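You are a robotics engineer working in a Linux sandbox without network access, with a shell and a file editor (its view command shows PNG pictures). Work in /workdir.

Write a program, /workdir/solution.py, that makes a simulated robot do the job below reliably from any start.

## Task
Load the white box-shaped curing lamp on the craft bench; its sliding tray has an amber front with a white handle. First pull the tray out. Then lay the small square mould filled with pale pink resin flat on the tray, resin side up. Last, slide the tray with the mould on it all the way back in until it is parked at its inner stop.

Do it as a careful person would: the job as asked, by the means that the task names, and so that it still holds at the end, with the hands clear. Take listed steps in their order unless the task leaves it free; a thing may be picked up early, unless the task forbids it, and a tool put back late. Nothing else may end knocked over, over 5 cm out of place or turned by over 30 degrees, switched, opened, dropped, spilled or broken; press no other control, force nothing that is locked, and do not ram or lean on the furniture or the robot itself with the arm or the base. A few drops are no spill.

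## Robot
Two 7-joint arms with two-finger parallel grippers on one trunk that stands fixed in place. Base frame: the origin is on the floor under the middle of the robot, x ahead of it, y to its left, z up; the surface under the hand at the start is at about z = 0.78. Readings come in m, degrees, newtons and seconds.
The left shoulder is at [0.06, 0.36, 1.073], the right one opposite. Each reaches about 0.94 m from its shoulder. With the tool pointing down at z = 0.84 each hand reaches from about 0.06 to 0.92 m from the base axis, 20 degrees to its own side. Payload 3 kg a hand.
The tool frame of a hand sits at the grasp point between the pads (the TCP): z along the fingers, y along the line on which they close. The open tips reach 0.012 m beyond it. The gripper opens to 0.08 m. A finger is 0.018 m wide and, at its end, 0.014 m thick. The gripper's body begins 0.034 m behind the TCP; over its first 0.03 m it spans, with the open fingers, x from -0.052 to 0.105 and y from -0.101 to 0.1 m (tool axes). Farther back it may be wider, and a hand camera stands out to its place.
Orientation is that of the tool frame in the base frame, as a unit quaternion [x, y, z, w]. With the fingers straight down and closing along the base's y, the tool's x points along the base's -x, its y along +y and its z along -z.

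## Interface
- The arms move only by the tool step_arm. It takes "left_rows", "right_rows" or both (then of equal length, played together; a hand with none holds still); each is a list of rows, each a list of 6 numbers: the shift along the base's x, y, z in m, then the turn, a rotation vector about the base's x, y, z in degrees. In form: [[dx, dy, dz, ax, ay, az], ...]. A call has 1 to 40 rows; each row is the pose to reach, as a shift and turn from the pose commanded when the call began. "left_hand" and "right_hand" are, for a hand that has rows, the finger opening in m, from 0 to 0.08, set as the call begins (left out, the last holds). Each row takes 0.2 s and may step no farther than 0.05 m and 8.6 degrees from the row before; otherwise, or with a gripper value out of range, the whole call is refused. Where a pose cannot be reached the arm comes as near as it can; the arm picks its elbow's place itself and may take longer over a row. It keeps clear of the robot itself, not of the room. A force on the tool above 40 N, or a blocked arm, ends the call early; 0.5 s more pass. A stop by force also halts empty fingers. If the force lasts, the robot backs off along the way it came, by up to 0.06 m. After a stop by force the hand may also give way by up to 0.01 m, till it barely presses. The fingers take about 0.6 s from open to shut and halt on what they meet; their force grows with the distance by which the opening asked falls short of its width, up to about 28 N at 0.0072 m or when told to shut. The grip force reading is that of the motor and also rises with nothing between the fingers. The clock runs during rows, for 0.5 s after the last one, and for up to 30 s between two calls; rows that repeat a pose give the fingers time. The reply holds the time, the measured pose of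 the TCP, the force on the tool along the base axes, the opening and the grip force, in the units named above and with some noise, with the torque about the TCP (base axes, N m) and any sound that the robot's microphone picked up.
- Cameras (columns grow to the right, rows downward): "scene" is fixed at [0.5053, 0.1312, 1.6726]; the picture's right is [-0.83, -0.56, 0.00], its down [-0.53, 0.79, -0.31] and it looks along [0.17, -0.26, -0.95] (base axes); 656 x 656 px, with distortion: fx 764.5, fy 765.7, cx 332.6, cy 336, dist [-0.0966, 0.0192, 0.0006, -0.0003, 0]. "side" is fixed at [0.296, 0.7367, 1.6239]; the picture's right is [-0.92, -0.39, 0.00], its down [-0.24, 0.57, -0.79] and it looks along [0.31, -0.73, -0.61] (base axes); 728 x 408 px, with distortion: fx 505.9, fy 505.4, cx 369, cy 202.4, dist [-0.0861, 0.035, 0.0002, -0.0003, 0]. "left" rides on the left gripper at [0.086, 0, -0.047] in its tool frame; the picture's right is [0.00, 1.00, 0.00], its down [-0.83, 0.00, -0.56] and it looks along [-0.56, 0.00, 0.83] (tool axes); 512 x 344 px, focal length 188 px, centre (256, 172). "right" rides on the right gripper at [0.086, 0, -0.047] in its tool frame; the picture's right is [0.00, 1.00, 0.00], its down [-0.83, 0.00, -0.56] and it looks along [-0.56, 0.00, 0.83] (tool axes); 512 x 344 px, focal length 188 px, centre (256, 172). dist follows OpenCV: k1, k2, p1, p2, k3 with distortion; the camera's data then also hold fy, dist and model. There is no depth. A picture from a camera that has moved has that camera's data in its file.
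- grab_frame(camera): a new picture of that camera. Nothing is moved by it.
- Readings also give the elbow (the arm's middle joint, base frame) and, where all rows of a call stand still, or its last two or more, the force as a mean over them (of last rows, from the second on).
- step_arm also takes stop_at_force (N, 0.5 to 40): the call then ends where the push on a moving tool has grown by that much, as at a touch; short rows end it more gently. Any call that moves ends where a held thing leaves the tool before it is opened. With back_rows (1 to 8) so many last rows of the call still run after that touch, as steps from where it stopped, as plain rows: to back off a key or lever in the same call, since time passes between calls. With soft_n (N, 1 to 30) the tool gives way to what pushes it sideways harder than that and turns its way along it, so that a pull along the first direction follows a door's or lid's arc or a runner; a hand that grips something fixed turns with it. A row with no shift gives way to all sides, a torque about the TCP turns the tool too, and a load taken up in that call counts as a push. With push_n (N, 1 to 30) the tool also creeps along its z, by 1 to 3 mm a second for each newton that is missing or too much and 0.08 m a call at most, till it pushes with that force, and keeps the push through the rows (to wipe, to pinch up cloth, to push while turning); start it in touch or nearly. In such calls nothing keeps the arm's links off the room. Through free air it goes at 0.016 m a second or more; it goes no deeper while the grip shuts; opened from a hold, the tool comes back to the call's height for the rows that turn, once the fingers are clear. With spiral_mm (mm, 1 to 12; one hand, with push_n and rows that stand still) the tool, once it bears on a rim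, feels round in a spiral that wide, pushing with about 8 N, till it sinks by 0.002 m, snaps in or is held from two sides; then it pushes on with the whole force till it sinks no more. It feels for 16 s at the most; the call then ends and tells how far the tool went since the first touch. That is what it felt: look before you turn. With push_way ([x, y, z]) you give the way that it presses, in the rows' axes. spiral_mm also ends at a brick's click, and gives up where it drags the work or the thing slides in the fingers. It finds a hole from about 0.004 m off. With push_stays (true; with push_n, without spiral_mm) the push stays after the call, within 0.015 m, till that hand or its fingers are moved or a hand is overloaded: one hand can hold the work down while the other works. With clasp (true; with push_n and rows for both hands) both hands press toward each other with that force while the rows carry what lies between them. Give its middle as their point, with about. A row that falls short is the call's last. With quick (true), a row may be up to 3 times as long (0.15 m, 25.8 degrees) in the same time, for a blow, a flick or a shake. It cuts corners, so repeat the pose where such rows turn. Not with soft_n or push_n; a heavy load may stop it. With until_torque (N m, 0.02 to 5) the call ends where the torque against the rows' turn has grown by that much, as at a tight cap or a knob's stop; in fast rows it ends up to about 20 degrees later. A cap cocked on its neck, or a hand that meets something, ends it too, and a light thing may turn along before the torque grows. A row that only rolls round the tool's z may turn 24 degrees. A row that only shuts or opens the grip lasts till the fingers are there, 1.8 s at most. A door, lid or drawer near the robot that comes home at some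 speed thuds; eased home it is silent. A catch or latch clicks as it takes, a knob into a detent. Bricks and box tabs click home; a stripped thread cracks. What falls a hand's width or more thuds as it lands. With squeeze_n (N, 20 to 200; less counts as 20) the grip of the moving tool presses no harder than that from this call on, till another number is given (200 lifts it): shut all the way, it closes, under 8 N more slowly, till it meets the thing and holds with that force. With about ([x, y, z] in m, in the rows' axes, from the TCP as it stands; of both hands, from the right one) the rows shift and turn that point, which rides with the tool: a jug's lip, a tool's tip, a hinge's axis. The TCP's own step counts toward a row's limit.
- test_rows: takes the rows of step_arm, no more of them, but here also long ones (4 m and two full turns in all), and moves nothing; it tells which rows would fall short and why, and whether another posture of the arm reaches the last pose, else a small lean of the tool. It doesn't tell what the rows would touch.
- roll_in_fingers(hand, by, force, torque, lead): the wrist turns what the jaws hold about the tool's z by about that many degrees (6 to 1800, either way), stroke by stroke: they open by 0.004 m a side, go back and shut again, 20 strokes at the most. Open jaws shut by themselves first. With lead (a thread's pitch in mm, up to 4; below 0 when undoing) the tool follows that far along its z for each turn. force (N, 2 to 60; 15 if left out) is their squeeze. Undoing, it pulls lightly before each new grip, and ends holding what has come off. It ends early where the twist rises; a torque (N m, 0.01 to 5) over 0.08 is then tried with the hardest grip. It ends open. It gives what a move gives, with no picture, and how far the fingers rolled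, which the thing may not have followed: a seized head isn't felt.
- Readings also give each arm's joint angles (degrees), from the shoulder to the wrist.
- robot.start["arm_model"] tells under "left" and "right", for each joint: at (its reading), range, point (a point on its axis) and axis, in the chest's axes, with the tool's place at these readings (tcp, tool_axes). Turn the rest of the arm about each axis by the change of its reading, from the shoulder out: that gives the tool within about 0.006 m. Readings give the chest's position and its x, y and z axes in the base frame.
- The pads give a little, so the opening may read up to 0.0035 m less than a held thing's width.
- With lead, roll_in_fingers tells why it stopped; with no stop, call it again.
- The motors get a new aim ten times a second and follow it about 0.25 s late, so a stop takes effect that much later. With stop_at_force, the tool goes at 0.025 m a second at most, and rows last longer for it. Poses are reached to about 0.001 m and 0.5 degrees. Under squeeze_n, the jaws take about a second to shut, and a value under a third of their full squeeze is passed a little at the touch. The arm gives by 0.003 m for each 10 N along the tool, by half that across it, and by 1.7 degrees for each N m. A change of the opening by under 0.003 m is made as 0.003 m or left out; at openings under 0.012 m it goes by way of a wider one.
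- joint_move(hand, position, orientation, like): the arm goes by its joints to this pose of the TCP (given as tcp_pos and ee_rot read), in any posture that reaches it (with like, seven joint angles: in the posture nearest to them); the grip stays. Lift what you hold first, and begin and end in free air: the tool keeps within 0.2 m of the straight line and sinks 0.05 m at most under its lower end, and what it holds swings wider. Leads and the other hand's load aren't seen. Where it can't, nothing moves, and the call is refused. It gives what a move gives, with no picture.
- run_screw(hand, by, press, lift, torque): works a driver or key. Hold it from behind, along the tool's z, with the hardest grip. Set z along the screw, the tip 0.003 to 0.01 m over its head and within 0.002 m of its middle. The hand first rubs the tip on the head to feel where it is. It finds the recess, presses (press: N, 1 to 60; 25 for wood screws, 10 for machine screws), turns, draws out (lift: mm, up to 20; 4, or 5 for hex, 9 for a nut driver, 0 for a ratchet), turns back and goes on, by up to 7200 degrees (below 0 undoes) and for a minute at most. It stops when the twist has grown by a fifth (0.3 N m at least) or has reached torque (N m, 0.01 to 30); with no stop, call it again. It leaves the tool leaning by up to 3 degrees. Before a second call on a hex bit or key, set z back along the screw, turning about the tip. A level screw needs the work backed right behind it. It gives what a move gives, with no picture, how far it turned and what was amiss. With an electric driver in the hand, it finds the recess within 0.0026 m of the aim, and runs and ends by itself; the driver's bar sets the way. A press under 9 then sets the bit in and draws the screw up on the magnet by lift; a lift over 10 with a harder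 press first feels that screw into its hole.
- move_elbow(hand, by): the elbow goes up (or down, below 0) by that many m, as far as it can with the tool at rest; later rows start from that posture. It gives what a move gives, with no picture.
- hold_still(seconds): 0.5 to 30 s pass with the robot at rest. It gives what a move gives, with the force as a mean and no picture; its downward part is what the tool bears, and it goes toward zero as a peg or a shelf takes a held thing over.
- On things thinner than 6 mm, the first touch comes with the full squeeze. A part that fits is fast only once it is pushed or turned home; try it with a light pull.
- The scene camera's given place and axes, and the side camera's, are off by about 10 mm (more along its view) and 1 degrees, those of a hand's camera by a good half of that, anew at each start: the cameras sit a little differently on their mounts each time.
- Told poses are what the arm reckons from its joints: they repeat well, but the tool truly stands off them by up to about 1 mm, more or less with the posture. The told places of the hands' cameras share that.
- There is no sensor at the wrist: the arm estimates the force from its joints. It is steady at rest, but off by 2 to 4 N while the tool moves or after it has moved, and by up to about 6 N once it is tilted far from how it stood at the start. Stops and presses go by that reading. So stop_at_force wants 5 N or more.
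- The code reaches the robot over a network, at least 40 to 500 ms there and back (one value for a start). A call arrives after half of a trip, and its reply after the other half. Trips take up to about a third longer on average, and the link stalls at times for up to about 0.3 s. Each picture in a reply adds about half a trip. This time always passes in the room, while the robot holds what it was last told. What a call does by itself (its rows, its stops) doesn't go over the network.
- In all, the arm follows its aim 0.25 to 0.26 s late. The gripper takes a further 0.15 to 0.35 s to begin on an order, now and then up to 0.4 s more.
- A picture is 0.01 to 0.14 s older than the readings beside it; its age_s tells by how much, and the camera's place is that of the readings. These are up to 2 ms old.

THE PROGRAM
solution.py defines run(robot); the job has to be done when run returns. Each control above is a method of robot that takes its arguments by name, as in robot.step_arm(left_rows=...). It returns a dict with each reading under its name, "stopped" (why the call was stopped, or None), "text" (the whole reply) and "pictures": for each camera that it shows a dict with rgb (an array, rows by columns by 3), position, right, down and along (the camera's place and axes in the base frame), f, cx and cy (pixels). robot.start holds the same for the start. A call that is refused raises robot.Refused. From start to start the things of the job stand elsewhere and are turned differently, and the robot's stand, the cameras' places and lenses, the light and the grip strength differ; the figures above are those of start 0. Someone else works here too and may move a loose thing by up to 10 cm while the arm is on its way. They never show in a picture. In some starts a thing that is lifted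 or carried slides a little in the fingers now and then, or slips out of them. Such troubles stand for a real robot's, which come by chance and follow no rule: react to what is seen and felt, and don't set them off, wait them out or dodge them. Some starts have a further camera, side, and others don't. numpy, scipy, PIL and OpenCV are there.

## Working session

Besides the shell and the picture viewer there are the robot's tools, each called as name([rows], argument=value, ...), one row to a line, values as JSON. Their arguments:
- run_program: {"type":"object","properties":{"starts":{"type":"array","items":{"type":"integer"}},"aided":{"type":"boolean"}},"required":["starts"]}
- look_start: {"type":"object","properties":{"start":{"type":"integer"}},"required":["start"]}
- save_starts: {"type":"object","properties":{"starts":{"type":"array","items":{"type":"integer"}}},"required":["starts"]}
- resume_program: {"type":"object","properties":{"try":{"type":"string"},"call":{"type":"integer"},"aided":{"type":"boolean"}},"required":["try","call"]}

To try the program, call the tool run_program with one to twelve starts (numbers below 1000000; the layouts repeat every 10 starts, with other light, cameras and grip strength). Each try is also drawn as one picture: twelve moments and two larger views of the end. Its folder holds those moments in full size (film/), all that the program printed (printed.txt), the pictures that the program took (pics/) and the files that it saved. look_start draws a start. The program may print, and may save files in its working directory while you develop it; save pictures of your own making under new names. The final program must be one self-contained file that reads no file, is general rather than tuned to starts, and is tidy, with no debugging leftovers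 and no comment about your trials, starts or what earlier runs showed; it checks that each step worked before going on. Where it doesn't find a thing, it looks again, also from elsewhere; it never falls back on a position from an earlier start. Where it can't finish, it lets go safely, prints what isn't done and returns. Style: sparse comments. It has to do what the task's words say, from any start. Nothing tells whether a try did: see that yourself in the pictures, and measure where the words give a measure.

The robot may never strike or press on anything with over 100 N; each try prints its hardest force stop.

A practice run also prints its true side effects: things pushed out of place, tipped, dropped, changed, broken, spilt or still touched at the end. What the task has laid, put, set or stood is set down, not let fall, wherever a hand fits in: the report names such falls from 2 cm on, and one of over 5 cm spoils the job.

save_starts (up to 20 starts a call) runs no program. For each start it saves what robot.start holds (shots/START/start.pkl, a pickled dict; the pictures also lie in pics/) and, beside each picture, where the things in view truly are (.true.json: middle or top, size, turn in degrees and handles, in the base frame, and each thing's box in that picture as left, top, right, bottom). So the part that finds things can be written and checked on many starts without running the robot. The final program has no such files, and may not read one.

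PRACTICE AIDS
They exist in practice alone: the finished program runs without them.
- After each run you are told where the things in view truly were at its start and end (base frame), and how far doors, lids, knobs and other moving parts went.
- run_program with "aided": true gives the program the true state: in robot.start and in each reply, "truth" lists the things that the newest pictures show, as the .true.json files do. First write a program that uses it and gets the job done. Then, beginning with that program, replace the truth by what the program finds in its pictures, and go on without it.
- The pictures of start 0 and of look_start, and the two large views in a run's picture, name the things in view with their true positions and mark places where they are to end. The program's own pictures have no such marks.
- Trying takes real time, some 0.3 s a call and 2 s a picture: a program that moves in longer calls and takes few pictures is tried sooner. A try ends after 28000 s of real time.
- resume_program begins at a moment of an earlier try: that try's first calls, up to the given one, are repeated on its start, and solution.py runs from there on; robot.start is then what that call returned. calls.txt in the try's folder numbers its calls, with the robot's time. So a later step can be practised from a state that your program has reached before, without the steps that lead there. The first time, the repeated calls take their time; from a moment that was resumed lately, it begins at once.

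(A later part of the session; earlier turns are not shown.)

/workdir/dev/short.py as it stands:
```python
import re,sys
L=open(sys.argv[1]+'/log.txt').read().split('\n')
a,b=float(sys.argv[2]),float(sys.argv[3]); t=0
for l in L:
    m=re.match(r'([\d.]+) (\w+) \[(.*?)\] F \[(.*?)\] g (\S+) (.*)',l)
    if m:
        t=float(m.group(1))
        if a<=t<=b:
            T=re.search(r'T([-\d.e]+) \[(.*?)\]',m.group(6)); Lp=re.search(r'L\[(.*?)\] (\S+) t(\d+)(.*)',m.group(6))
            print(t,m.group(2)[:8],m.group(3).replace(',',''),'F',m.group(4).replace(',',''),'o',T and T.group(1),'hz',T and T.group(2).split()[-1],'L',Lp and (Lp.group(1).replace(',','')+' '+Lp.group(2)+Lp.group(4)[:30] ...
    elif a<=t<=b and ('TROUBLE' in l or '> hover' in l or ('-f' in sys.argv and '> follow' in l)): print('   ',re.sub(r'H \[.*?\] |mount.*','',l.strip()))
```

```bash
cd /workdir && python3 dev/short.py runs/028_start32 0 1000 -f | cut -c1-190 | head -260
```

```text
2.7 prepare 0.4493 0.4202 1.0803 F -0.6 0.4 0.2 o None hz None L None
5.8 prepare 0.5499 -0.2499 1.02 F -0.6 0.3 -2.3 o None hz None L None
9.2 prepare 0.5503 -0.1499 1.0199 F -1.8 -0.9 -1.6 o None hz None L None
11.1 survey_l 0.7215 0.0026 0.9401 F -2.6 -2.1 -2.2 o None hz None L None
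12.8 hover_at 0.803 -0.0006 0.8521 F -2.5 -1.0 -0.9 o None hz None L None
    > hover_at_handle  yaw -0.28 open 0.3 drag 0.0 
14.6 take_han 0.8353 -0.001 0.8144 F -0.7 -0.3 -0.3 o None hz None L None
15.3 take_han 0.8356 0.0001 0.8153 F -0.8 0.4 -1.2 o None hz None L None
17.3 grip 0.836 -0.0003 0.8155 F -3.4 -2.0 -1.0 o None hz None L None
20.2 stroke 0.8259 0.0003 0.8156 F -5.4 -2.3 -0.7 o None hz None L None
    > follow_lamp  yaw -0.44 open 10.5 drag -0.6 
22.7 stroke 0.8046 0.0003 0.8153 F -5.8 -1.1 0.0 o None hz None L None
    > follow_lamp  yaw -0.43 open 31.6 drag -0.4 
25.1 stroke 0.7845 0.0006 0.8154 F -4.4 -2.0 0.2 o None hz None L None
    > follow_lamp  yaw -0.64 open 51.2 drag 0.1 
27.6 stroke 0.7637 0.0012 0.8159 F -3.4 -1.4 1.2 o None hz None L None
    > follow_lamp  yaw -0.67 open 71.7 drag 0.4 
30.0 stroke 0.7431 0.0014 0.816 F 1.3 0.1 0.3 o None hz None L None
    > follow_lamp  yaw -0.68 open 91.6 drag 1.1 
31.9 stroke 0.7462 0.0012 0.816 F 1.8 -0.2 0.1 o None hz None L None
    > follow_lamp  yaw -0.68 open 91.3 drag -1.6 
34.3 stroke 0.7219 0.0016 0.8163 F 0.9 1.1 0.2 o None hz None L None
    > follow_lamp  yaw -0.68 open 114.2 drag -0.2 
36.4 grip 0.7217 0.001 0.8155 F 1.2 -0.6 -1.6 o None hz None L None
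37.5 let_go 0.6919 0.0011 0.8548 F -0.9 -0.8 -2.0 o None hz None L None
38.5 rise_to 0.6923 0.0013 0.8813 F -3.3 -0.2 -0.4 o None hz None L None
39.5 survey_l 0.7159 0.0021 0.9406 F -2.7 -0.2 0.1 o None hz None L None
41.1 hover_at 0.6862 0.0021 0.8513 F -1.3 -0.3 0.3 o None hz None L None
    > hover_at_handle  yaw -0.69 open 114.4 drag 0.2 
42.4 rise_to 0.6859 0.0027 0.9108 F -2.2 -0.4 -2.7 o None hz None L None
44.1 find_mou 0.5284 -0.0901 0.9508 F -1.2 0.1 -2.2 o None hz None L None
46.3 pick_mou 0.5498 -0.0481 0.8676 F -1.3 -1.4 -0.9 o None hz None L None
47.4 pick_mou 0.5826 -0.0871 0.8282 F -2.3 -0.4 -1.1 o None hz None L None
48.8 pick_mou 0.5835 -0.0861 0.8109 F -1.1 -1.8 -1.8 o None hz None L None
50.8 lower_to 0.5836 -0.0859 0.7978 F 0.2 -1.5 -0.5 o None hz None L None
53.5 grip 0.5835 -0.086 0.7978 F 0.3 -1.7 -0.3 o None hz None L None
54.7 rise_to 0.5837 -0.0862 0.8175 F -2.6 0.9 -1.6 o None hz None L None
56.1 carry 0.6326 -0.0311 0.8178 F -1.5 -1.6 -1.3 o None hz None L None
57.7 grip 0.6329 -0.0312 0.818 F -0.6 -0.8 -1.2 o None hz None L None
59.8 grip 0.633 -0.0313 0.818 F -0.4 -0.7 -1.4 o None hz None L None
61.2 let_go 0.6325 -0.0317 0.878 F 0.1 -1.4 -1.8 o None hz None L None
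61.9 rise_to 0.6325 -0.0316 0.8811 F -0.6 -0.2 -2.5 o None hz None L None
63.5 survey_l 0.7149 0.002 0.9406 F -2.9 -1.4 -2.1 o None hz None L None
65.2 hover_at 0.6863 0.0017 0.8511 F -0.8 -1.6 -1.0 o None hz None L None
    > hover_at_handle  yaw -0.72 open 114.4 drag 0.2 
66.1 views 0.6875 0.0213 0.8806 F -0.8 0.2 -0.9 o None hz None L None
67.2 views 0.7481 0.0017 0.892 F -0.8 -1.8 -0.9 o None hz None L None
68.1 rise_to 0.7479 0.0014 0.9098 F 0.0 -0.7 -1.3 o None hz None L None
69.7 find_mou 0.5832 -0.0308 0.9515 F 0.1 -0.9 -2.3 o None hz None L None
71.7 pick_mou 0.559 -0.0356 0.8681 F -0.4 -0.6 -1.3 o None hz None L None
72.8 pick_mou 0.5995 -0.0665 0.8273 F -2.9 -1.4 -1.3 o None hz None L None
74.0 rise_to 0.5993 -0.0667 0.8799 F -0.7 0.4 -2.6 o None hz None L None
76.0 survey_l 0.7157 0.0013 0.9421 F -0.8 -2.1 -1.4 o None hz None L None
77.4 hover_at 0.6854 0.0032 0.8507 F -1.0 -2.1 -0.3 o None hz None L None
    > hover_at_handle  yaw -0.69 open 114.4 drag 0.2 
78.3 views 0.6881 0.0208 0.8808 F -1.5 -1.7 -0.1 o None hz None L None
80.2 views 0.7468 0.0022 0.8908 F -0.3 -0.7 -1.6 o None hz None L None
82.0 rise_to 0.7474 0.0013 0.9111 F -2.0 -0.4 -0.1 o None hz None L None
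83.8 find_mou 0.5456 -0.0637 0.9502 F 0.2 0.0 -2.1 o None hz None L None
85.7 hover_at 0.6873 0.002 0.8509 F -2.8 -1.1 -0.8 o None hz None L None
    > hover_at_handle  yaw -0.70 open 114.4 drag 0.2 
87.3 take_han 0.721 0.0019 0.8163 F -2.8 0.2 -1.0 o None hz None L None
88.3 take_han 0.7216 0.0008 0.8147 F -1.6 -0.2 -1.9 o None hz None L None
89.2 take_han 0.7206 0.0025 0.8145 F -1.6 -1.0 -1.9 o None hz None L None
91.3 grip 0.7208 0.0013 0.8149 F -1.6 -1.1 -1.2 o None hz None L None
94.3 stroke 0.7312 0.0017 0.8159 F -2.1 -3.2 0.5 o None hz None L None
    > follow_lamp  yaw -0.69 open 104.6 drag 0.1 
96.7 stroke 0.7505 0.0015 0.816 F -1.7 -0.7 1.7 o None hz None L None
    > follow_lamp  yaw -0.68 open 85.2 drag 0.2 
99.2 stroke 0.77 0.0016 0.8161 F -2.6 -2.1 2.1 o None hz None L None
    > follow_lamp  yaw -0.69 open 65.5 drag 0.5 
101.6 stroke 0.79 0.0012 0.8158 F -3.0 -1.7 1.1 o None hz None L None
    > follow_lamp  yaw -0.69 open 45.1 drag 0.9 
104.1 stroke 0.8091 0.0011 0.8161 F -5.5 -0.5 1.1 o None hz None L None
    > follow_lamp  yaw -0.89 open 26.5 drag 0.3 
106.5 stroke 0.8303 0.0009 0.8159 F -1.7 2.8 0.6 o None hz None L None
    > follow_lamp  yaw -0.97 open 5.4 drag 0.2 
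112.8 stroke 0.8363 0.0011 0.8159 F -8.1 0.4 1.3 o None hz None L None
115.2 grip 0.8363 0.001 0.816 F -2.1 1.3 -2.6 o None hz None L None
116.3 let_go 0.808 0.0007 0.8542 F -1.5 -1.1 -0.7 o None hz None L None
117.5 rise_to 0.8072 0.0004 0.9111 F -1.0 0.2 -2.8 o None hz None L None
119.2 find_mou 0.6392 -0.0516 0.951 F 0.2 -0.6 -0.6 o None hz None L None
121.2 pick_mou 0.6535 -0.0226 0.8678 F -1.6 -0.7 -0.7 o None hz None L None
122.3 pick_mou 0.6925 -0.0557 0.8286 F -1.1 0.2 -0.7 o None hz None L None
123.7 pick_mou 0.6915 -0.0546 0.8104 F -1.2 0.1 -3.0 o None hz None L None
125.7 lower_to 0.6923 -0.0547 0.7975 F -0.8 0.5 -0.9 o None hz None L None
128.2 grip 0.6919 -0.0546 0.7978 F -0.3 -0.9 -1.0 o None hz None L None
129.4 rise_to 0.6918 -0.0545 0.8172 F -0.5 0.2 -0.9 o None hz None L None
131.1 carry 0.644 0.0041 0.8173 F -0.4 -1.8 -2.0 o None hz None L None
132.7 grip 0.6441 0.0041 0.8176 F -1.2 -0.8 -0.8 o None hz None L None
135.4 lower_to 0.6438 0.0038 0.7975 F -1.4 -0.1 0.9 o None hz None L None
137.4 grip 0.6438 0.0039 0.7965 F 0.0 0.9 -0.7 o None hz None L None
138.8 let_go 0.6438 0.0036 0.8565 F -1.4 -0.1 -2.1 o None hz None L None
139.7 rise_to 0.6435 0.0042 0.881 F 1.3 0.6 -0.4 o None hz None L None
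141.2 survey_l 0.7183 0.0023 0.9415 F -1.0 0.0 -2.4 o None hz None L None
142.9 hover_at 0.8026 0.0008 0.851 F -1.7 -0.6 -1.5 o None hz None L None
    > hover_at_handle  yaw -1.00 open 0.3 drag -0.7 
144.6 take_han 0.8361 0.0021 0.8154 F -0.8 -0.9 0.6 o None hz None L None
145.3 take_han 0.837 0.0009 0.8145 F -2.1 1.1 1.0 o None hz None L None
146.1 take_han 0.8359 0.0012 0.815 F -0.3 0.7 -0.1 o None hz None L None
148.1 grip 0.8359 0.0009 0.815 F -0.7 0.6 0.0 o None hz None L None
151.0 stroke 0.8255 0.0012 0.8149 F -4.0 -2.0 2.2 o None hz None L None
    > follow_lamp  yaw -0.97 open 11.7 drag -1.2 
153.5 stroke 0.8048 0.0014 0.815 F -4.5 -0.5 -2.6 o None hz None L None
    > follow_lamp  yaw -1.04 open 32.3 drag -1.2 
155.9 stroke 0.7851 0.0018 0.8154 F -0.9 -2.5 -0.9 o None hz None L None
    > follow_lamp  yaw -1.04 open 51.3 drag -0.5 
157.9 stroke 0.762 0.0024 0.8107 F -1.4 -0.4 -2.7 o None hz None L None
160.2 grip 0.7622 0.0019 0.8108 F -0.7 -0.4 -2.5 o None hz None L None
161.4 let_go 0.7318 0.0027 0.8499 F -1.7 -0.8 -3.6 o None hz None L None
162.3 rise_to 0.7316 0.0031 0.8822 F -0.7 -0.9 -0.2 o None hz None L None
163.3 survey_l 0.7166 0.0022 0.9405 F -0.2 1.1 -1.0 o None hz None L None
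164.9 hover_at 0.7524 -0.0111 0.8511 F -1.7 -1.5 -2.8 o None hz None L None
    > hover_at_handle  yaw 1.92 open 52.5 drag -2.3 
166.6 take_han 0.7856 -0.0094 0.8156 F -0.8 1.4 0.5 o None hz None L None
167.4 take_han 0.7863 -0.01 0.814 F -2.7 0.9 -0.3 o None hz None L None
168.1 take_han 0.7863 -0.0108 0.816 F -3.0 0.7 -1.1 o None hz None L None
170.1 grip 0.7863 -0.0109 0.8161 F -2.3 0.3 -1.4 o None hz None L None
173.0 stroke 0.7771 -0.0113 0.8163 F -1.4 0.1 0.5 o None hz None L None
    > follow_lamp  yaw 1.90 open 61.1 drag -1.9 
175.3 stroke 0.7594 -0.0117 0.8165 F 0.4 -1.1 2.9 o None hz None L None
    > follow_lamp  yaw 1.88 open 78.2 drag -1.3 
177.5 stroke 0.7416 -0.0124 0.8169 F -2.4 -1.5 1.7 o None hz None L None
    > follow_lamp  yaw 1.88 open 95.8 drag -1.1 
180.0 stroke 0.7236 -0.0125 0.8168 F -3.6 -1.5 3.4 o None hz None L None
    > follow_lamp  yaw 1.83 open 105.4 drag 7.3 
182.4 stroke 0.7323 -0.0127 0.817 F 3.2 -0.4 0.2 o None hz None L None
    > follow_lamp  yaw 1.85 open 105.4 drag -1.4 
185.5 stroke 0.7223 -0.0129 0.817 F -3.8 -1.3 2.0 o None hz None L None
    > follow_lamp  yaw 1.79 open 105.4 drag 8.7 
188.1 stroke 0.7334 -0.0127 0.8171 F 0.7 0.2 1.7 o None hz None L None
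    > follow_lamp  yaw 1.81 open 105.5 drag -2.5 
191.2 stroke 0.7238 -0.0128 0.8172 F -4.2 -1.8 2.6 o None hz None L None
    > follow_lamp  yaw 1.74 open 105.5 drag 7.0 
193.6 stroke 0.7322 -0.0128 0.8171 F 0.5 1.7 0.5 o None hz None L None
    > follow_lamp  yaw 1.77 open 105.7 drag -1.5 
196.5 stroke 0.723 -0.0131 0.8172 F -3.2 -0.5 1.6 o None hz None L None
    > follow_lamp  yaw 1.72 open 106.1 drag 7.2 
198.9 stroke 0.7315 -0.0127 0.8171 F 0.5 -0.1 0.9 o None hz None L None
    > follow_lamp  yaw 1.75 open 105.8 drag -1.0 
201.8 stroke 0.7221 -0.0132 0.8175 F -2.8 -2.1 1.5 o None hz None L None
    > follow_lamp  yaw 1.70 open 106.1 drag 8.1 
204.4 stroke 0.7323 -0.013 0.8173 F -0.9 -0.9 0.9 o None hz None L None
    > follow_lamp  yaw 1.73 open 105.8 drag -1.8 
207.3 stroke 0.7229 -0.0133 0.8172 F -5.1 -1.8 2.4 o None hz None L None
    > follow_lamp  yaw 1.68 open 106.0 drag 7.5 
209.7 stroke 0.7319 -0.0128 0.8175 F 0.2 -0.8 3.1 o None hz None L None
    > follow_lamp  yaw 1.72 open 105.7 drag -1.2 
212.6 stroke 0.7225 -0.0137 0.8173 F -3.2 -2.7 2.1 o None hz None L None
    > follow_lamp  yaw 1.67 open 106.0 drag 7.9 
215.2 stroke 0.732 -0.013 0.8173 F 1.9 0.6 1.9 o None hz None L None
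    > follow_lamp  yaw 1.72 open 106.0 drag -1.6 
218.1 stroke 0.7225 -0.0137 0.8172 F -2.6 -1.2 1.7 o None hz None L None
    > follow_lamp  yaw 1.68 open 106.2 drag 7.6 
220.7 stroke 0.7325 -0.013 0.8172 F 0.1 0.1 0.8 o None hz None L None
    > follow_lamp  yaw 1.71 open 106.2 drag -2.4 
223.5 stroke 0.7232 -0.014 0.8172 F -4.6 -1.5 1.4 o None hz None L None
    > follow_lamp  yaw 1.66 open 106.4 drag 6.7 
226.0 stroke 0.7318 -0.013 0.8169 F 0.2 -0.5 1.5 o None hz None L None
    > follow_lamp  yaw 1.71 open 106.3 drag -1.7 
228.8 stroke 0.7225 -0.0134 0.8171 F -4.3 -0.7 1.1 o None hz None L None
    > follow_lamp  yaw 1.67 open 106.3 drag 7.6 
231.5 stroke 0.7316 -0.0129 0.817 F 0.0 0.3 1.5 o None hz None L None
    > follow_lamp  yaw 1.71 open 106.4 drag -1.6 
234.3 stroke 0.723 -0.0135 0.8172 F -3.9 -2.6 0.7 o None hz None L None
    > follow_lamp  yaw 1.67 open 106.7 drag 6.6 
236.8 stroke 0.7315 -0.0126 0.817 F 1.3 1.1 1.0 o None hz None L None
    > follow_lamp  yaw 1.72 open 106.7 drag -1.8 
239.6 stroke 0.7231 -0.0134 0.8171 F -2.1 -2.3 1.7 o None hz None L None
    > follow_lamp  yaw 1.67 open 106.6 drag 6.7 
242.1 stroke 0.7311 -0.0131 0.8171 F 0.2 0.2 0.3 o None hz None L None
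    > follow_lamp  yaw 1.71 open 106.5 drag -1.3 
244.9 stroke 0.7222 -0.0132 0.8168 F -3.1 -1.1 3.4 o None hz None L None
    > follow_lamp  yaw 1.67 open 106.8 drag 7.3 
247.4 stroke 0.7312 -0.0129 0.8168 F 0.1 1.1 -0.4 o None hz None L None
    > follow_lamp  yaw 1.71 open 106.8 drag -1.6 
250.2 stroke 0.7222 -0.0131 0.8169 F -5.7 -3.2 1.9 o None hz None L None
    > follow_lamp  yaw 1.68 open 107.2 drag 7.0 
252.6 stroke 0.7322 -0.0132 0.8169 F 0.6 -0.8 0.0 o None hz None L None
    > follow_lamp  yaw 1.70 open 106.9 drag -2.8 
255.6 stroke 0.7233 -0.0132 0.8168 F -3.6 -2.2 1.6 o None hz None L None
    > follow_lamp  yaw 1.68 open 106.8 drag 6.2 
258.1 stroke 0.7319 -0.0131 0.8169 F 0.8 -0.3 0.4 o None hz None L None
    > follow_lamp  yaw 1.71 open 107.2 drag -2.8 
260.7 stroke 0.723 -0.0133 0.8166 F -2.1 -1.6 0.2 o None hz None L None
    > follow_lamp  yaw 1.69 open 107.0 drag 6.3 
263.2 stroke 0.7315 -0.0126 0.8167 F 0.4 -0.5 0.3 o None hz None L None
    > follow_lamp  yaw 1.71 open 107.1 drag -2.3 
265.8 stroke 0.7226 -0.0127 0.8168 F -3.9 -2.2 2.6 o None hz None L None
    > follow_lamp  yaw 1.69 open 107.2 drag 6.5 
268.1 grip 0.7226 -0.0128 0.8168 F -1.7 -1.3 -1.2 o None hz None L None
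269.2 let_go 0.6936 -0.0145 0.8547 F -2.7 -0.9 -1.0 o None hz None L None
270.2 rise_to 0.6937 -0.0139 0.881 F -1.6 -0.8 -1.8 o None hz None L None
271.1 survey_l 0.7098 -0.02 0.9415 F -0.7 1.2 -2.1 o None hz None L None
272.6 hover_at 0.6897 -0.0116 0.8518 F -1.7 -1.0 0.2 o None hz None L None
    > hover_at_handle  yaw -0.10 open 105.9 drag 6.3 
273.7 views 0.6897 0.0069 0.8805 F -0.8 -1.8 -1.9 o None hz None L None
274.8 views 0.7498 -0.012 0.8911 F -1.9 -0.6 -1.8 o None hz None L None
276.0 hover_at 0.6909 -0.0131 0.8511 F -1.7 -0.3 -1.2 o None hz None L None
    > hover_at_handle  yaw -0.09 open 105.9 drag 6.3 
277.6 take_han 0.7239 -0.0122 0.8144 F -1.8 -1.2 -0.9 o None hz None L None
278.4 take_han 0.7245 -0.0121 0.8157 F -0.7 -0.8 -1.2 o None hz None L None
279.1 take_han 0.7243 -0.0127 0.815 F -1.0 -0.8 -0.9 o None hz None L None
281.1 grip 0.7241 -0.0134 0.8149 F -1.9 -0.1 -0.4 o None hz None L None
283.5 stroke 0.7315 -0.0132 0.8151 F 1.6 0.9 -1.5 o None hz None L None
    > follow_lamp  yaw -0.08 open 106.2 drag -1.4 
286.3 stroke 0.7222 -0.0133 0.8163 F -5.0 -2.3 4.0 o None hz None L None
    > follow_lamp  yaw -0.15 open 106.6 drag 7.5 
289.0 stroke 0.732 -0.0135 0.8163 F -0.3 2.2 2.6 o None hz None L None
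    > follow_lamp  yaw -0.13 open 106.3 drag -2.0 
291.9 stroke 0.723 -0.0134 0.8167 F -3.3 -2.1 2.9 o None hz None L None
    > follow_lamp  yaw -0.19 open 106.8 drag 6.5 
294.4 stroke 0.7315 -0.0133 0.8166 F 0.1 -0.4 2.3 o None hz None L None
    > follow_lamp  yaw -0.15 open 106.5 drag -1.6 
297.2 stroke 0.7226 -0.0135 0.8166 F -2.5 0.4 3.0 o None hz None L None
    > follow_lamp  yaw -0.22 open 106.9 drag 6.9 
299.7 stroke 0.7314 -0.0137 0.8167 F -1.6 0.3 0.7 o None hz None L None
    > follow_lamp  yaw -0.19 open 106.8 drag -1.9 
302.5 stroke 0.7229 -0.0135 0.817 F -0.3 1.7 -4.0 o None hz None L None
    > follow_lamp  yaw -0.24 open 106.8 drag 6.6 
304.9 stroke 0.7316 -0.0136 0.8172 F -0.4 0.9 0.2 o None hz None L None
    > follow_lamp  yaw -0.20 open 106.7 drag -2.0 
307.8 stroke 0.7229 -0.0135 0.8169 F -3.1 -1.9 3.5 o None hz None L None
    > follow_lamp  yaw -0.25 open 106.8 drag 6.6 
310.2 stroke 0.7309 -0.0134 0.8169 F -0.4 0.2 1.4 o None hz None L None
    > follow_lamp  yaw -0.22 open 106.5 drag -1.1 
313.1 stroke 0.7224 -0.0135 0.8169 F -2.5 -1.6 2.3 o None hz None L None
    > follow_lamp  yaw -0.27 open 106.9 drag 7.1 
315.5 stroke 0.7317 -0.0133 0.817 F 1.0 -1.1 1.1 o None hz None L None
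    > follow_lamp  yaw -0.22 open 106.6 drag -2.0 
318.4 stroke 0.7225 -0.0135 0.8169 F -3.2 -0.4 4.0 o None hz None L None
    > follow_lamp  yaw -0.28 open 106.9 drag 6.9 
320.8 stroke 0.7311 -0.0136 0.8169 F 0.0 0.7 3.2 o None hz None L None
    > follow_lamp  yaw -0.23 open 106.9 drag -1.7 
323.7 stroke 0.7227 -0.0139 0.8168 F -2.0 -1.6 2.3 o None hz None L None
    > follow_lamp  yaw -0.28 open 107.1 drag 6.6 
326.1 stroke 0.7308 -0.0139 0.8169 F 1.0 -0.2 0.8 o None hz None L None
    > follow_lamp  yaw -0.23 open 107.0 drag -1.5 
328.8 stroke 0.7232 -0.0139 0.8169 F -3.0 -1.4 0.9 o None hz None L None
    > follow_lamp  yaw -0.28 open 106.9 drag 6.3 
331.2 stroke 0.7308 -0.013 0.817 F 1.0 -1.0 0.5 o None hz None L None
    > follow_lamp  yaw -0.23 open 107.2 drag -1.6 
333.9 stroke 0.7231 -0.0137 0.8167 F -4.8 -0.8 3.2 o None hz None L None
    > follow_lamp  yaw -0.28 open 106.9 drag 6.4 
336.3 stroke 0.731 -0.0137 0.817 F -0.5 0.3 2.3 o None hz None L None
    > follow_lamp  yaw -0.24 open 106.8 drag -1.5 
339.2 stroke 0.7228 -0.0136 0.8168 F -5.3 1.8 3.5 o None hz None L None
    > follow_lamp  yaw -0.28 open 106.8 drag 6.7 
341.6 stroke 0.7306 -0.0136 0.817 F 0.3 0.4 4.2 o None hz None L None
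    > follow_lamp  yaw -0.23 open 107.1 drag -1.4 
344.3 stroke 0.7232 -0.0136 0.8169 F -5.3 -2.3 1.5 o None hz None L None
    > follow_lamp  yaw -0.27 open 107.1 drag 6.0 
346.7 stroke 0.7309 -0.0134 0.8167 F -1.9 0.5 0.5 o None hz None L None
    > follow_lamp  yaw -0.23 open 107.4 drag -2.0 
349.4 stroke 0.7227 -0.0138 0.8169 F -2.9 -1.0 0.3 o None hz None L None
    > follow_lamp  yaw -0.27 open 107.3 drag 6.4 
351.8 stroke 0.7315 -0.013 0.8168 F -1.5 1.7 1.0 o None hz None L None
    > follow_lamp  yaw -0.21 open 107.0 drag -2.2 
354.5 stroke 0.7227 -0.0137 0.8168 F -2.0 -2.2 3.9 o None hz None L None
    > follow_lamp  yaw -0.27 open 107.4 drag 6.2 
```

View /workdir/runs/028_start32/film.png

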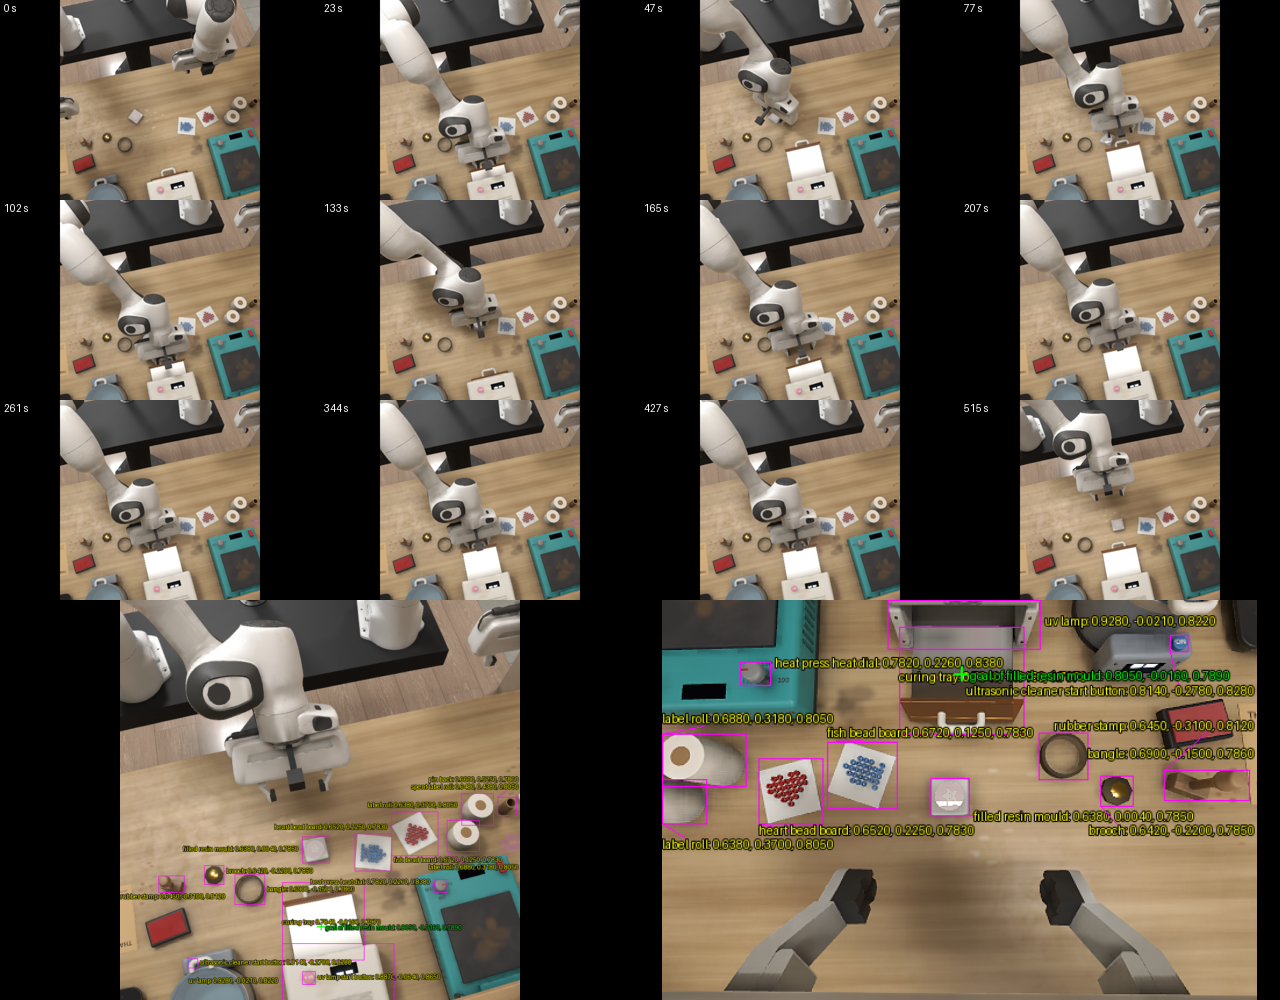

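```bash
cd /workdir && python3 dev/short.py runs/028_start33 0 75 -f | cut -c1-170 | head -90; grep -l "not where it was\|left the tool" runs/*/printed.txt | while read f; do echo $f: $(grep -h Setback $f | cut -c10-70 | tr '\n' '|'); done | tail -50
```

```text
2.6 prepare 0.4498 0.4203 1.0795 F 1.3 -0.8 -0.1 o None hz None L None
5.9 prepare 0.5492 -0.2499 1.0206 F 1.5 0.3 -0.1 o None hz None L None
9.4 prepare 0.5509 -0.1498 1.0187 F 1.6 1.3 0.1 o None hz None L None
11.3 survey_l 0.7199 -0.0557 0.9407 F -0.9 -0.4 1.2 o None hz None L None
13.3 hover_at 0.8037 -0.0514 0.8529 F -1.4 1.1 1.4 o None hz None L None
    > hover_at_handle  yaw -0.08 open 0.2 drag 0.0 
15.4 take_han 0.835 -0.0494 0.8147 F -0.9 -1.8 0.5 o None hz None L None
16.3 take_han 0.8358 -0.0515 0.8141 F -0.1 0.0 0.6 o None hz None L None
17.2 take_han 0.8357 -0.0499 0.8154 F 0.8 -1.0 1.0 o None hz None L None
19.7 grip 0.8355 -0.0501 0.8152 F 0.5 -1.7 1.2 o None hz None L None
22.8 stroke 0.8251 -0.0498 0.815 F -4.1 -1.9 -0.9 o None hz None L None
    > follow_lamp  yaw -0.35 open 10.5 drag 0.1 
25.6 stroke 0.8041 -0.0495 0.8152 F -2.9 -0.2 0.7 o None hz None L None
    > follow_lamp  yaw -0.32 open 31.7 drag -0.1 
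28.4 stroke 0.7841 -0.0492 0.8153 F -0.3 2.1 1.9 o None hz None L None
    > follow_lamp  yaw -0.33 open 51.3 drag 0.3 
31.4 stroke 0.7631 -0.0495 0.8154 F -2.4 0.5 2.9 o None hz None L None
    > follow_lamp  yaw -0.34 open 71.9 drag 0.6 
34.3 stroke 0.7422 -0.0496 0.8158 F -1.5 0.9 2.9 o None hz None L None
    > follow_lamp  yaw -0.34 open 91.2 drag 2.2 
36.7 stroke 0.7458 -0.0489 0.816 F 1.4 3.2 2.4 o None hz None L None
    > follow_lamp  yaw -0.35 open 90.9 drag -1.0 
39.7 stroke 0.7221 -0.0495 0.816 F -1.0 1.5 4.6 o None hz None L None
    > follow_lamp  yaw -0.35 open 114.6 drag -1.0 
42.0 grip 0.722 -0.0498 0.8153 F -1.2 2.5 0.0 o None hz None L None
43.4 let_go 0.6927 -0.0492 0.8547 F -0.8 0.0 0.7 o None hz None L None
44.5 rise_to 0.6926 -0.0497 0.8808 F 0.9 1.0 -0.6 o None hz None L None
45.6 survey_l 0.7165 -0.0483 0.9403 F 0.7 1.2 -0.7 o None hz None L None
47.5 hover_at 0.6883 -0.0496 0.851 F -0.1 -0.2 1.5 o None hz None L None
    > hover_at_handle  yaw -0.52 open 110.7 drag 2.4 
49.3 rise_to 0.6875 -0.0497 0.9099 F 1.0 0.7 0.0 o None hz None L None
51.8 find_mou 0.4044 -0.0252 0.951 F 0.2 0.3 -0.1 o None hz None L None
54.3 pick_mou 0.4222 0.0049 0.8663 F -0.1 -0.1 0.6 o None hz None L None
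55.8 pick_mou 0.4657 -0.0228 0.8274 F -0.1 0.3 1.1 o None hz None L None
57.6 pick_mou 0.4643 -0.0222 0.8107 F 0.9 0.3 0.5 o None hz None L None
59.7 lower_to 0.4645 -0.0224 0.7981 F -0.8 0.1 1.0 o None hz None L None
62.4 grip 0.4646 -0.0225 0.7982 F -0.8 0.3 1.0 o None hz None L None
63.7 rise_to 0.4644 -0.0225 0.818 F 0.5 1.3 -0.7 o None hz None L None
66.6 carry 0.6633 -0.0488 0.8175 F -0.2 1.6 1.0 o None hz None L None
70.0 carry 0.8202 -0.0504 0.8205 F 1.0 0.1 0.2 o None hz None L None
72.6 lower_to 0.8198 -0.0497 0.8073 F -0.1 0.3 1.7 o None hz None L None
74.7 grip 0.8198 -0.0497 0.8072 F -0.2 0.3 1.7 o None hz None L None
runs/007_start20/printed.txt:
runs/007_start23/printed.txt:
runs/008_start21/printed.txt:
runs/008_start24/printed.txt:
runs/010_start28/printed.txt: the mould is not where it was|
runs/011_start3/printed.txt: the mould is not where it was|
runs/012_start28/printed.txt: the mould is not where it was|the lamp is not where it was|the lamp moves with its tray|the lamp moves with its tray|the lamp moves with its tray|the lamp moves with its tray|
runs/012_start5/printed.txt: the mould is not where it was|
runs/023_start29/printed.txt: the mould is not where it was|
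runs/026_start11/printed.txt:
runs/026_start12/printed.txt: stopped in row 1 (left hand): the held thing left the tool; t|stopped in row 6 (left hand): the held thing left the tool; t|the mould was not found|the mould was not found|the mould was not found|the mould was not found|the mould was not found|the mould was not found|the mould was not found|the mould was not found|the mould was not found|the mould was not found|the mould was not found|the mould was not found|the mould was not found|
runs/026_start15/printed.txt:
runs/028_start32/printed.txt: stopped in row 5 (right hand): the held thing left the tool; |the mould is not where it was|stopped in row 7 (right hand): the held thing left the tool; |
runs/028_start33/printed.txt: the lamp is not where it was|
runs/028_start39/printed.txt: the mould is not where it was|
```

```bash
cd /workdir && cat dev/part1.py
```

```text
"""Load the curing lamp: pull its tray out, lay the resin mould on it, slide the tray home."""
from collections import namedtuple

import cv2
import numpy as np
from scipy.spatial.transform import Rotation as Rot

# Lamp frame: origin on the bench under the middle of the front face, x into the lamp, z up.
BENCH = 0.78
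LAMP_TOP = 0.083
BUTTON = np.array([0.035, -0.045])
HANDLE = np.array([-0.029, 0.0, 0.03])
TRAVEL = 0.115
BED_Z = 0.009
MOULD_Z = 0.011

# What is known is one vector: the hand camera's mounting error (shift, turn), the lamp's
# pose (x, y, z, yaw), how far the tray is out, and the mould's pose.
MOUNT, LAMP, OPENING, MOULD = slice(0, 6), slice(6, 10), 10, slice(11, 15)
STATE_SIZE = 15


def luma(colours):
    return colours.mean(-1)


def paleness(colours):
    return colours[..., 2] - colours[..., 0]


def pinkness(colours):
    return colours[..., 0] - 1.5 * colours[..., 1] + 0.5 * colours[..., 2]


CHANNELS = {
    'dark': lambda rgb: -luma(rgb),
    'light': luma,
    'pink': pinkness,
    'pale': lambda rgb: rgb[..., 2] - 0.6 * rgb[..., 0],
    'grey': lambda rgb: 100 * paleness(np.log(rgb + 8)),
    'amber': lambda rgb: -0.3 * rgb[..., 1] - 0.7 * rgb[..., 2],
}


def heading(yaw):
    return np.array([np.cos(yaw), np.sin(yaw), 0.0])


def place(points, pose):
    c, s = np.cos(pose[3]), np.sin(pose[3])
    return np.asarray(points) @ np.array([[c, s, 0], [-s, c, 0], [0, 0, 1]]) + pose[:3]


def unplace(points, pose):
    c, s = np.cos(pose[3]), np.sin(pose[3])
    return (np.asarray(points) - pose[:3]) @ np.array([[c, -s, 0], [s, c, 0], [0, 0, 1]])


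def block(lo, hi, radius=0.0):
    """Points that span a box with rounded edges."""
    lo, hi = np.array(lo) + radius, np.array(hi) - radius
    corners = lo + np.array(list(np.ndindex(2, 2, 2))) * (hi - lo)
    if not radius:
        return corners
    k = np.arange(80) + 0.5
    z, turn = 1 - k / 40, k * np.pi * (3 - np.sqrt(5))
    ball = np.c_[np.sqrt(1 - z * z) * np.cos(turn), np.sqrt(1 - z * z) * np.sin(turn), z]
    return (corners[:, None] + radius * np.r_[ball, np.eye(3), -np.eye(3)]).reshape(-1, 3)


def ring(radius, count=24):
    turn = np.arange(count) * 2 * np.pi / count
    return radius * np.c_[np.cos(turn), np.sin(turn)]


def drum(centre, radius, *heights):
    return np.concatenate([np.c_[centre + ring(radius), np.full(24, z)] for z in heights])


# A part is a convex body that is higher in its colour channel than what surrounds it.
Part = namedtuple('Part', 'carrier points channel shortest keep', defaults=(0.0, None))


def pair(part):
    return [part, part._replace(points=part.points * [1, -1, 1])]


def hood_side(p):
    return (abs(p[:, 1]) > 0.07) & (p[:, 0] > 0.012) & (p[:, 0] < 0.1)


def post_side(p):
    return (abs(p[:, 1]) > 0.085) & (p[:, 0] < 0.01) & (p[:, 2] > 0.006) & (p[:, 2] < 0.052)


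def upper_half(p):
    return p[:, 2] > 0.025


BODY = [
    Part('lamp', block([0.0251, -0.0047, 0.0827], [0.0446, 0.0446, 0.0827]), 'dark', 0.005),
    Part('lamp', drum(BUTTON, 0.0107, 0.0827, 0.0865), 'pink'),
    Part('lamp', block([0, -0.09, 0.062], [0.15, 0.09, 0.0805], 0.0075), 'pale', 0.02, hood_side),
    *pair(Part('lamp', block([0.0006, 0.07, 0], [0.05, 0.0896, 0.058], 0.002), 'pale', 0.02, post_side)),
]
TRAY = [
    Part('tray', block([-0.034, -0.021, 0.025], [-0.024, 0.021, 0.035], 0.005), 'pale', 0.02),
    *pair(Part('tray', block([-0.025, 0.02, 0.025], [-0.003, 0.03, 0.035], 0.005), 'pale', 0.008)),
    Part('tray', block([-0.0068, -0.0733, 0.008], [-0.0033, 0.0733, 0.057], 0.0015), 'amber', 0.01, upper_half),
]
PADS = pair(Part('hand', block([-0.009, 0.0406, -0.0047], [0.009, 0.0496, 0.0102]), 'dark', 0.004))
SHELL = Part('mould', block([-0.025, -0.025, 0], [0.025, 0.025, 0.0104], 0.0025), 'grey', 0.02)
RESIN = Part('mould', drum(np.zeros(2), 0.019, MOULD_Z), 'pink')
GLOSS = Part('mould', drum(np.zeros(2), 0.0195, 0.0105), 'light')

Edges = namedtuple('Edges', 'part points pixels normals')


def sample(image, pixels):
    at = np.asarray(pixels, np.float32)
    return cv2.remap(image, at[..., 0], at[..., 1], cv2.INTER_LINEAR, borderMode=cv2.BORDER_REPLICATE)


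def behind(points, eye, lo, hi):
    """Which points a box hides from the eye."""
    ray = eye - points
    ray[abs(ray) < 1e-9] = 1e-9
    a, b = (lo - points) / ray, (hi - points) / ray
    near, far = np.minimum(a, b).max(-1), np.maximum(a, b).min(-1)
    return (far > np.maximum(near, 0)) & (near < 1)


class View:
    """A picture and its camera; that of the working hand also knows where the fingers are."""

    def __init__(self, picture, hand=None):
        self.picture = picture
        self.rgb = np.asarray(picture['rgb'], np.float32)[..., :3].copy()
        self.origin = np.array(picture['position'], float)
        self.axes = np.array([picture['right'], picture['down'], picture['along']], float)
        self.on_hand = hand is not None
        if hand is not None:
            self.tcp, self.tool, self.gap = hand.pos, hand.rot.as_matrix(), hand.gap
        self.channels = {}

    def channel(self, name):
        if name not in self.channels:
            self.channels[name] = CHANNELS[name](cv2.GaussianBlur(self.rgb, (0, 0), 0.7))
        return self.channels[name]

    def eye(self, state):
        return self.origin + state[:3] @ self.axes * self.on_hand

    def camera_axes(self, state):
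        return self.axes.T @ cv2.Rodrigues(state[3:6] * self.on_hand)[0]

    def project(self, points, state):
        q = (points - self.eye(state)) @ self.camera_axes(state)
        depth = np.maximum(q[..., 2], 1e-3)
        x, y = q[..., 0] / depth, q[..., 1] / depth
        p = self.picture
        if p.get('dist') is not None:
            k1, k2, p1, p2, k3 = p['dist']
            r = np.minimum(x * x + y * y, 1.5)
            gain = 1 + r * (k1 + r * (k2 + r * k3))
            x, y = (x * gain + 2 * p1 * x * y + p2 * (r + 2 * x * x),
                    y * gain + 2 * p2 * x * y + p1 * (r + 2 * y * y))
        return np.stack([p['f'] * x + p['cx'], p.get('fy', p['f']) * y + p['cy']], -1)

    def shows(self, points, state, past_fingers=True):
        pixels = self.project(points, state)
        height, width = self.rgb.shape[:2]
        seen = ((pixels > 3) & (pixels < [width - 4, height - 4])).all(-1)
        if self.on_hand and past_fingers:
            local, eye = (points - self.tcp) @ self.tool, (self.eye(state) - self.tcp) @ self.tool
            half = self.gap / 2
            for flip in ([1, 1, 1], [1, -1, 1]):
                for lo, hi in (([-0.01, half - 0.001, -0.008], [0.01, half + 0.016, 0.012]),
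                               ([-0.011, half + 0.008, -0.05], [0.011, 0.1, -0.005]),
                               ([-0.05, 0.0, -0.1], [0.028, 0.1, -0.035])):
                    seen &= ~behind(local * flip, eye * flip, lo, hi)
        return seen

    def world(self, carrier, points, state):
        if carrier == 'hand':
            return self.tcp + points @ self.tool.T
        if carrier == 'mould':
            return place(points, state[MOULD])
        return place(points - [state[OPENING] * (carrier == 'tray'), 0, 0], state[LAMP])

    def outline(self, part, state):
        """Points on the part's visible silhouette, with its outward normals in the picture."""
        pixels = self.project(self.world(part.carrier, part.points, state), state)
        hull = cv2.convexHull(pixels.astype(np.float32), returnPoints=False).ravel()
        middle = pixels[hull].mean(0)
        points, normals = [np.zeros((0, 3))], [np.zeros((0, 2))]
        for a, b in zip(hull, np.roll(hull, -1)):
            span, run = part.points[b] - part.points[a], pixels[b] - pixels[a]
            length = np.hypot(*run)
            if length < 0.5 or np.linalg.norm(span) < part.shortest:
                continue
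            count = int(np.clip(length // 4, 1, 24))
            t = 0.5 + ((np.arange(count) + 0.5) / count - 0.5) * max(0.0, 1 - 4 / length)
            normal = np.array([run[1], -run[0]]) / length
            points.append(part.points[a] + t[:, None] * span)
            normals.append(np.tile(normal * np.sign(normal @ (pixels[a] - middle)), (count, 1)))
        points, normals = np.concatenate(points), np.concatenate(normals)
        world = self.world(part.carrier, points, state)
        seen = self.shows(world, state, part.carrier != 'hand')
        if part.keep:
            seen &= part.keep(points)
        if part.carrier != 'hand' and state[LAMP].any():
            local, eye = unplace(world, state[LAMP]), unplace(self.eye(state), state[LAMP])
            out = state[OPENING]
            if part.points[:, 2].max() < 0.07:
                seen &= ~behind(local, eye, [0, -0.088, 0.062], [0.15, 0.088, 0.082])
            if part.channel != 'amber':
                seen &= ~behind(local, eye, [-0.008 - out, -0.074, 0.006], [-0.002 - out, 0.074, 0.058])
        return Edges(part, points[seen], self.project(world[seen], state), normals[seen])

    def outlines(self, parts, state):
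        return [e for e in (self.outline(part, state) for part in parts) if len(e.points)]

    def snap(self, edges, reach):
        """The strongest fitting step in the picture near each outline point."""
        t = np.arange(-reach - 1, reach + 1.01, 0.5)
        profile = sample(self.channel(edges.part.channel),
                         edges.pixels[:, None] + t[:, None] * edges.normals[:, None])
        step, t = profile[:, :-4] - profile[:, 4:], t[2:-2]
        peak = (step[:, 1:-1] >= step[:, :-2]) & (step[:, 1:-1] >= step[:, 2:])
        merit = peak * step[:, 1:-1] * np.exp(-0.5 * (t[1:-1] / reach) ** 2)
        k, row = merit.argmax(1) + 1, np.arange(len(step))
        a, b, c = step[row, k - 1], step[row, k], step[row, k + 1]
        offset = t[k] + 0.25 * np.clip((a - c) / np.minimum(a - 2 * b + c, -1e-6), -1, 1)
        return offset, merit.max(1) > 3

    def support(self, parts, state):
        """How many outline points lie on an edge of the picture, and how many were looked at."""
        hits = total = 0
        for edges in self.outlines(parts, state):
            offset, found = self.snap(edges, 4)
            hits += int((found & (abs(offset) < 1.5)).sum())
            total += len(found)
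        return hits, total

    def confirms(self, parts, state, share=0.6, least=12):
        hits, total = self.support(parts, state)
        return hits >= max(least, share * total)

    def best_shift(self, parts, state, shifts, width=2.0):
        """Which of the shifts lays the parts' outlines best on the picture."""
        score = np.zeros(len(shifts))
        for edges in self.outlines(parts, state):
            world = self.world(edges.part.carrier, edges.points, state)
            pixels = self.project(world + shifts[:, None], state)
            image = self.channel(edges.part.channel)
            step = sample(image, pixels - width * edges.normals) - sample(image, pixels + width * edges.normals)
            score += np.tanh(step / 30).sum(1)
        return int(score.argmax())

    def plan(self, state, lo, hi, z, cell):
        """Log colours of the level at height z as a map (rows along x), and where they are seen."""
        x, y = np.meshgrid(np.arange(lo[0], hi[0], cell), np.arange(lo[1], hi[1], cell), indexing='ij')
        points = np.stack([x, y, np.full_like(x, z)], -1)
        colours = sample(cv2.GaussianBlur(self.rgb, (0, 0), 0.8), self.project(points, state))
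        return np.log(colours + 8), self.shows(points, state)


def spread(mount=0.0, lamp=0.0, opening=0.0, mould=0.0):
    sigma = np.zeros(STATE_SIZE)
    sigma[MOUNT], sigma[LAMP], sigma[OPENING], sigma[MOULD] = mount, lamp, opening, mould
    return sigma


def fit(views, parts, state, sigma, reaches=(8, 5, 3, 2), prior=None):
    """Adjusts the entries of the state that have a spread, till the outlines lie on the edges."""
    prior = state if prior is None else prior
    state, free = state.copy(), np.flatnonzero(sigma)
    for reach in reaches:
        matches = []
        for view in views:
            for edges in view.outlines(parts, state):
                offset, found = view.snap(edges, reach)
                target = edges.pixels + offset[:, None] * edges.normals
                matches.append((view, edges.part.carrier, edges.points[found], target[found], edges.normals[found]))
        if not matches:
            break

        def misses(s):
            return np.concatenate([((view.project(view.world(carrier, points, s), s) - target) * normals).sum(1)
                                   for view, carrier, points, target, normals in matches])

        miss = misses(state)
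        slope = np.stack([(misses(state + nudge) - miss) / 1e-5 for nudge in 1e-5 * np.eye(STATE_SIZE)[free]], 1)
        stiffness, change = sigma[free] ** -2.0, np.zeros(len(free))
        for scale in (1.0, 0.5, 0.3, 0.3, 0.3):
            weighted = slope.T / (1 + ((miss + slope @ change) / (scale * reach)) ** 2)
            change = -np.linalg.solve(weighted @ slope + np.diag(stiffness),
                                      weighted @ miss + stiffness * (state - prior)[free])
        state[free] += change
    return state


def scan_opening(view, state, lo, hi):
    """The state with the tray moved, by lo to hi, to where the picture shows it."""
    state, outs = state.copy(), np.arange(lo, hi, 0.0005)
    state[OPENING] += outs[view.best_shift(TRAY, state, -outs[:, None] * heading(state[LAMP][3]))]
    return state


def peaks(image, seen, small, large, count):
    """The cells where a blob of about this size stands out most."""
    blob = cv2.GaussianBlur(image, (0, 0), small) - cv2.GaussianBlur(image, (0, 0), large)
    cells = np.argwhere(seen & (blob >= cv2.dilate(blob, np.ones((7, 7), np.uint8))))
    return cells[np.argsort(-blob[tuple(cells.T)])[:count]]


def probe(colours, cells, offsets, yaws, cell):
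    """Colours at a pattern of offsets, by candidate, yaw and offset."""
    c, s = np.cos(yaws)[:, None], np.sin(yaws)[:, None]
    x, y = np.asarray(offsets).T / cell
    at = cells[:, None, None, ::-1] + np.stack([s * x + c * y, c * x - s * y], -1)
    return sample(colours, at.reshape(len(cells), -1, 2)).reshape(*at.shape[:3], 3)


def spot_lamp(view, state):
    """The lamp's rough pose, from the pink button and the black display on its plain white top."""
    lo, bench, cell = np.array([0.15, -0.8]), state[LAMP][2], 0.0025
    colours, seen = view.plan(state, lo, [1.25, 0.8], bench + LAMP_TOP, cell)
    cells = peaks(pinkness(colours), seen, 2.0, 6.0, 80)
    if not len(cells):
        return -1.0, None
    yaws = np.radians(np.arange(-180, 180, 2.5))

    def at(points):
        return probe(colours, cells, np.array(points) - BUTTON, yaws, cell)

    top = at([(x, y) for x in (0.014, 0.056) for y in np.linspace(-0.06, 0.06, 7)]
             + [(0.035, y) for y in (-0.068, -0.02, 0.062)])
    white = np.median(top, 2)
    display = at([(0.031, y) for y in (0.006, 0.02, 0.034)])
    button = at(BUTTON + ring(0.006, 8))
    dark = luma(white) - luma(display).max(-1)
    pink = np.median(pinkness(button), -1) - pinkness(white)
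    plain = abs(top - white[:, :, None]).max((-1, -2))
    score = np.min([dark / 0.6, pink / 0.15, 2 - plain / 0.4, 2 - abs(paleness(white)) / 0.4], 0) + 0.05 * dark
    k, j = np.unravel_index(score.argmax(), score.shape)
    near = np.cos(yaws - yaws[j]) > 0.9
    good = near & (score[k] > score[k, j] - 0.2)
    pose = np.r_[lo + cells[k] * cell, bench, np.angle(np.exp(1j * yaws[good]).sum())]
    pose[:3] = place(np.r_[-BUTTON, 0], pose)
    return score[k, j], pose


def spot_moulds(view, state, lo=(0.15, -0.7), hi=(1.0, 0.7)):
    """Rough poses of pale squares of the mould's size with a pinkish middle, the likeliest first."""
    bench, cell = state[LAMP][2], 0.002
    colours, seen = view.plan(state, lo, hi, bench + MOULD_Z, cell)
    cells = peaks(paleness(colours), seen, 8.0, 20.0, 40)
    if not len(cells):
        return []
    around = np.array(list(np.ndindex(7, 7))) - 3
    cells = (cells[:, None] + around).reshape(-1, 2)
    yaws = np.radians(np.arange(-45, 45, 6))

    def sides(distance, spots):
        pattern = [np.array([distance, t]) @ [[c, s], [-s, c]]
                   for c, s in ((1, 0), (0, 1), (-1, 0), (0, -1)) for t in spots]
        return probe(colours, cells, pattern, yaws, cell).reshape(len(cells), len(yaws), 4, len(spots), 3)

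    rim, outside = sides(0.021, (-0.02, -0.01, 0.01, 0.02)), sides(0.034, (-0.016, 0.0, 0.016))
    disc = probe(colours, cells, np.r_[ring(0.0145, 12), ring(0.006, 4)], yaws[:1], cell)
    shell = np.median(rim.reshape(len(cells), len(yaws), -1, 3), 2)
    steps = np.sort(paleness(rim).min(-1) - paleness(outside).mean(-1), -1)
    stands_out = (steps[..., 0] + 2 * steps[..., 1] + steps[..., 2]) / 4
    pink = np.median(pinkness(disc), -1) - pinkness(shell)
    odd = np.maximum(luma(shell) - luma(disc).min(-1) - 0.2, 0) + np.maximum(pink - 0.3, 0)
    odd += np.maximum(abs(paleness(shell) + 0.05) - 0.3, 0)
    odd += np.maximum(abs(paleness(disc).mean(-1) - paleness(shell)) - 0.15, 0)
    score = np.minimum(stands_out, 0.5) / 0.3 + np.clip(pink, -0.05, 0.08) / 0.1 - odd / 0.2
    found = []
    for k in np.argsort(-score.max(1)):
        pose = np.r_[lo + cells[k] * cell, bench, yaws[score[k].argmax()]]
        if score[k].max() < 0.2:
            break
        if all(np.hypot(*(pose - other)[:2]) > 0.04 for _, other in found):
            found.append((score[k].max(), pose))
    return found
```

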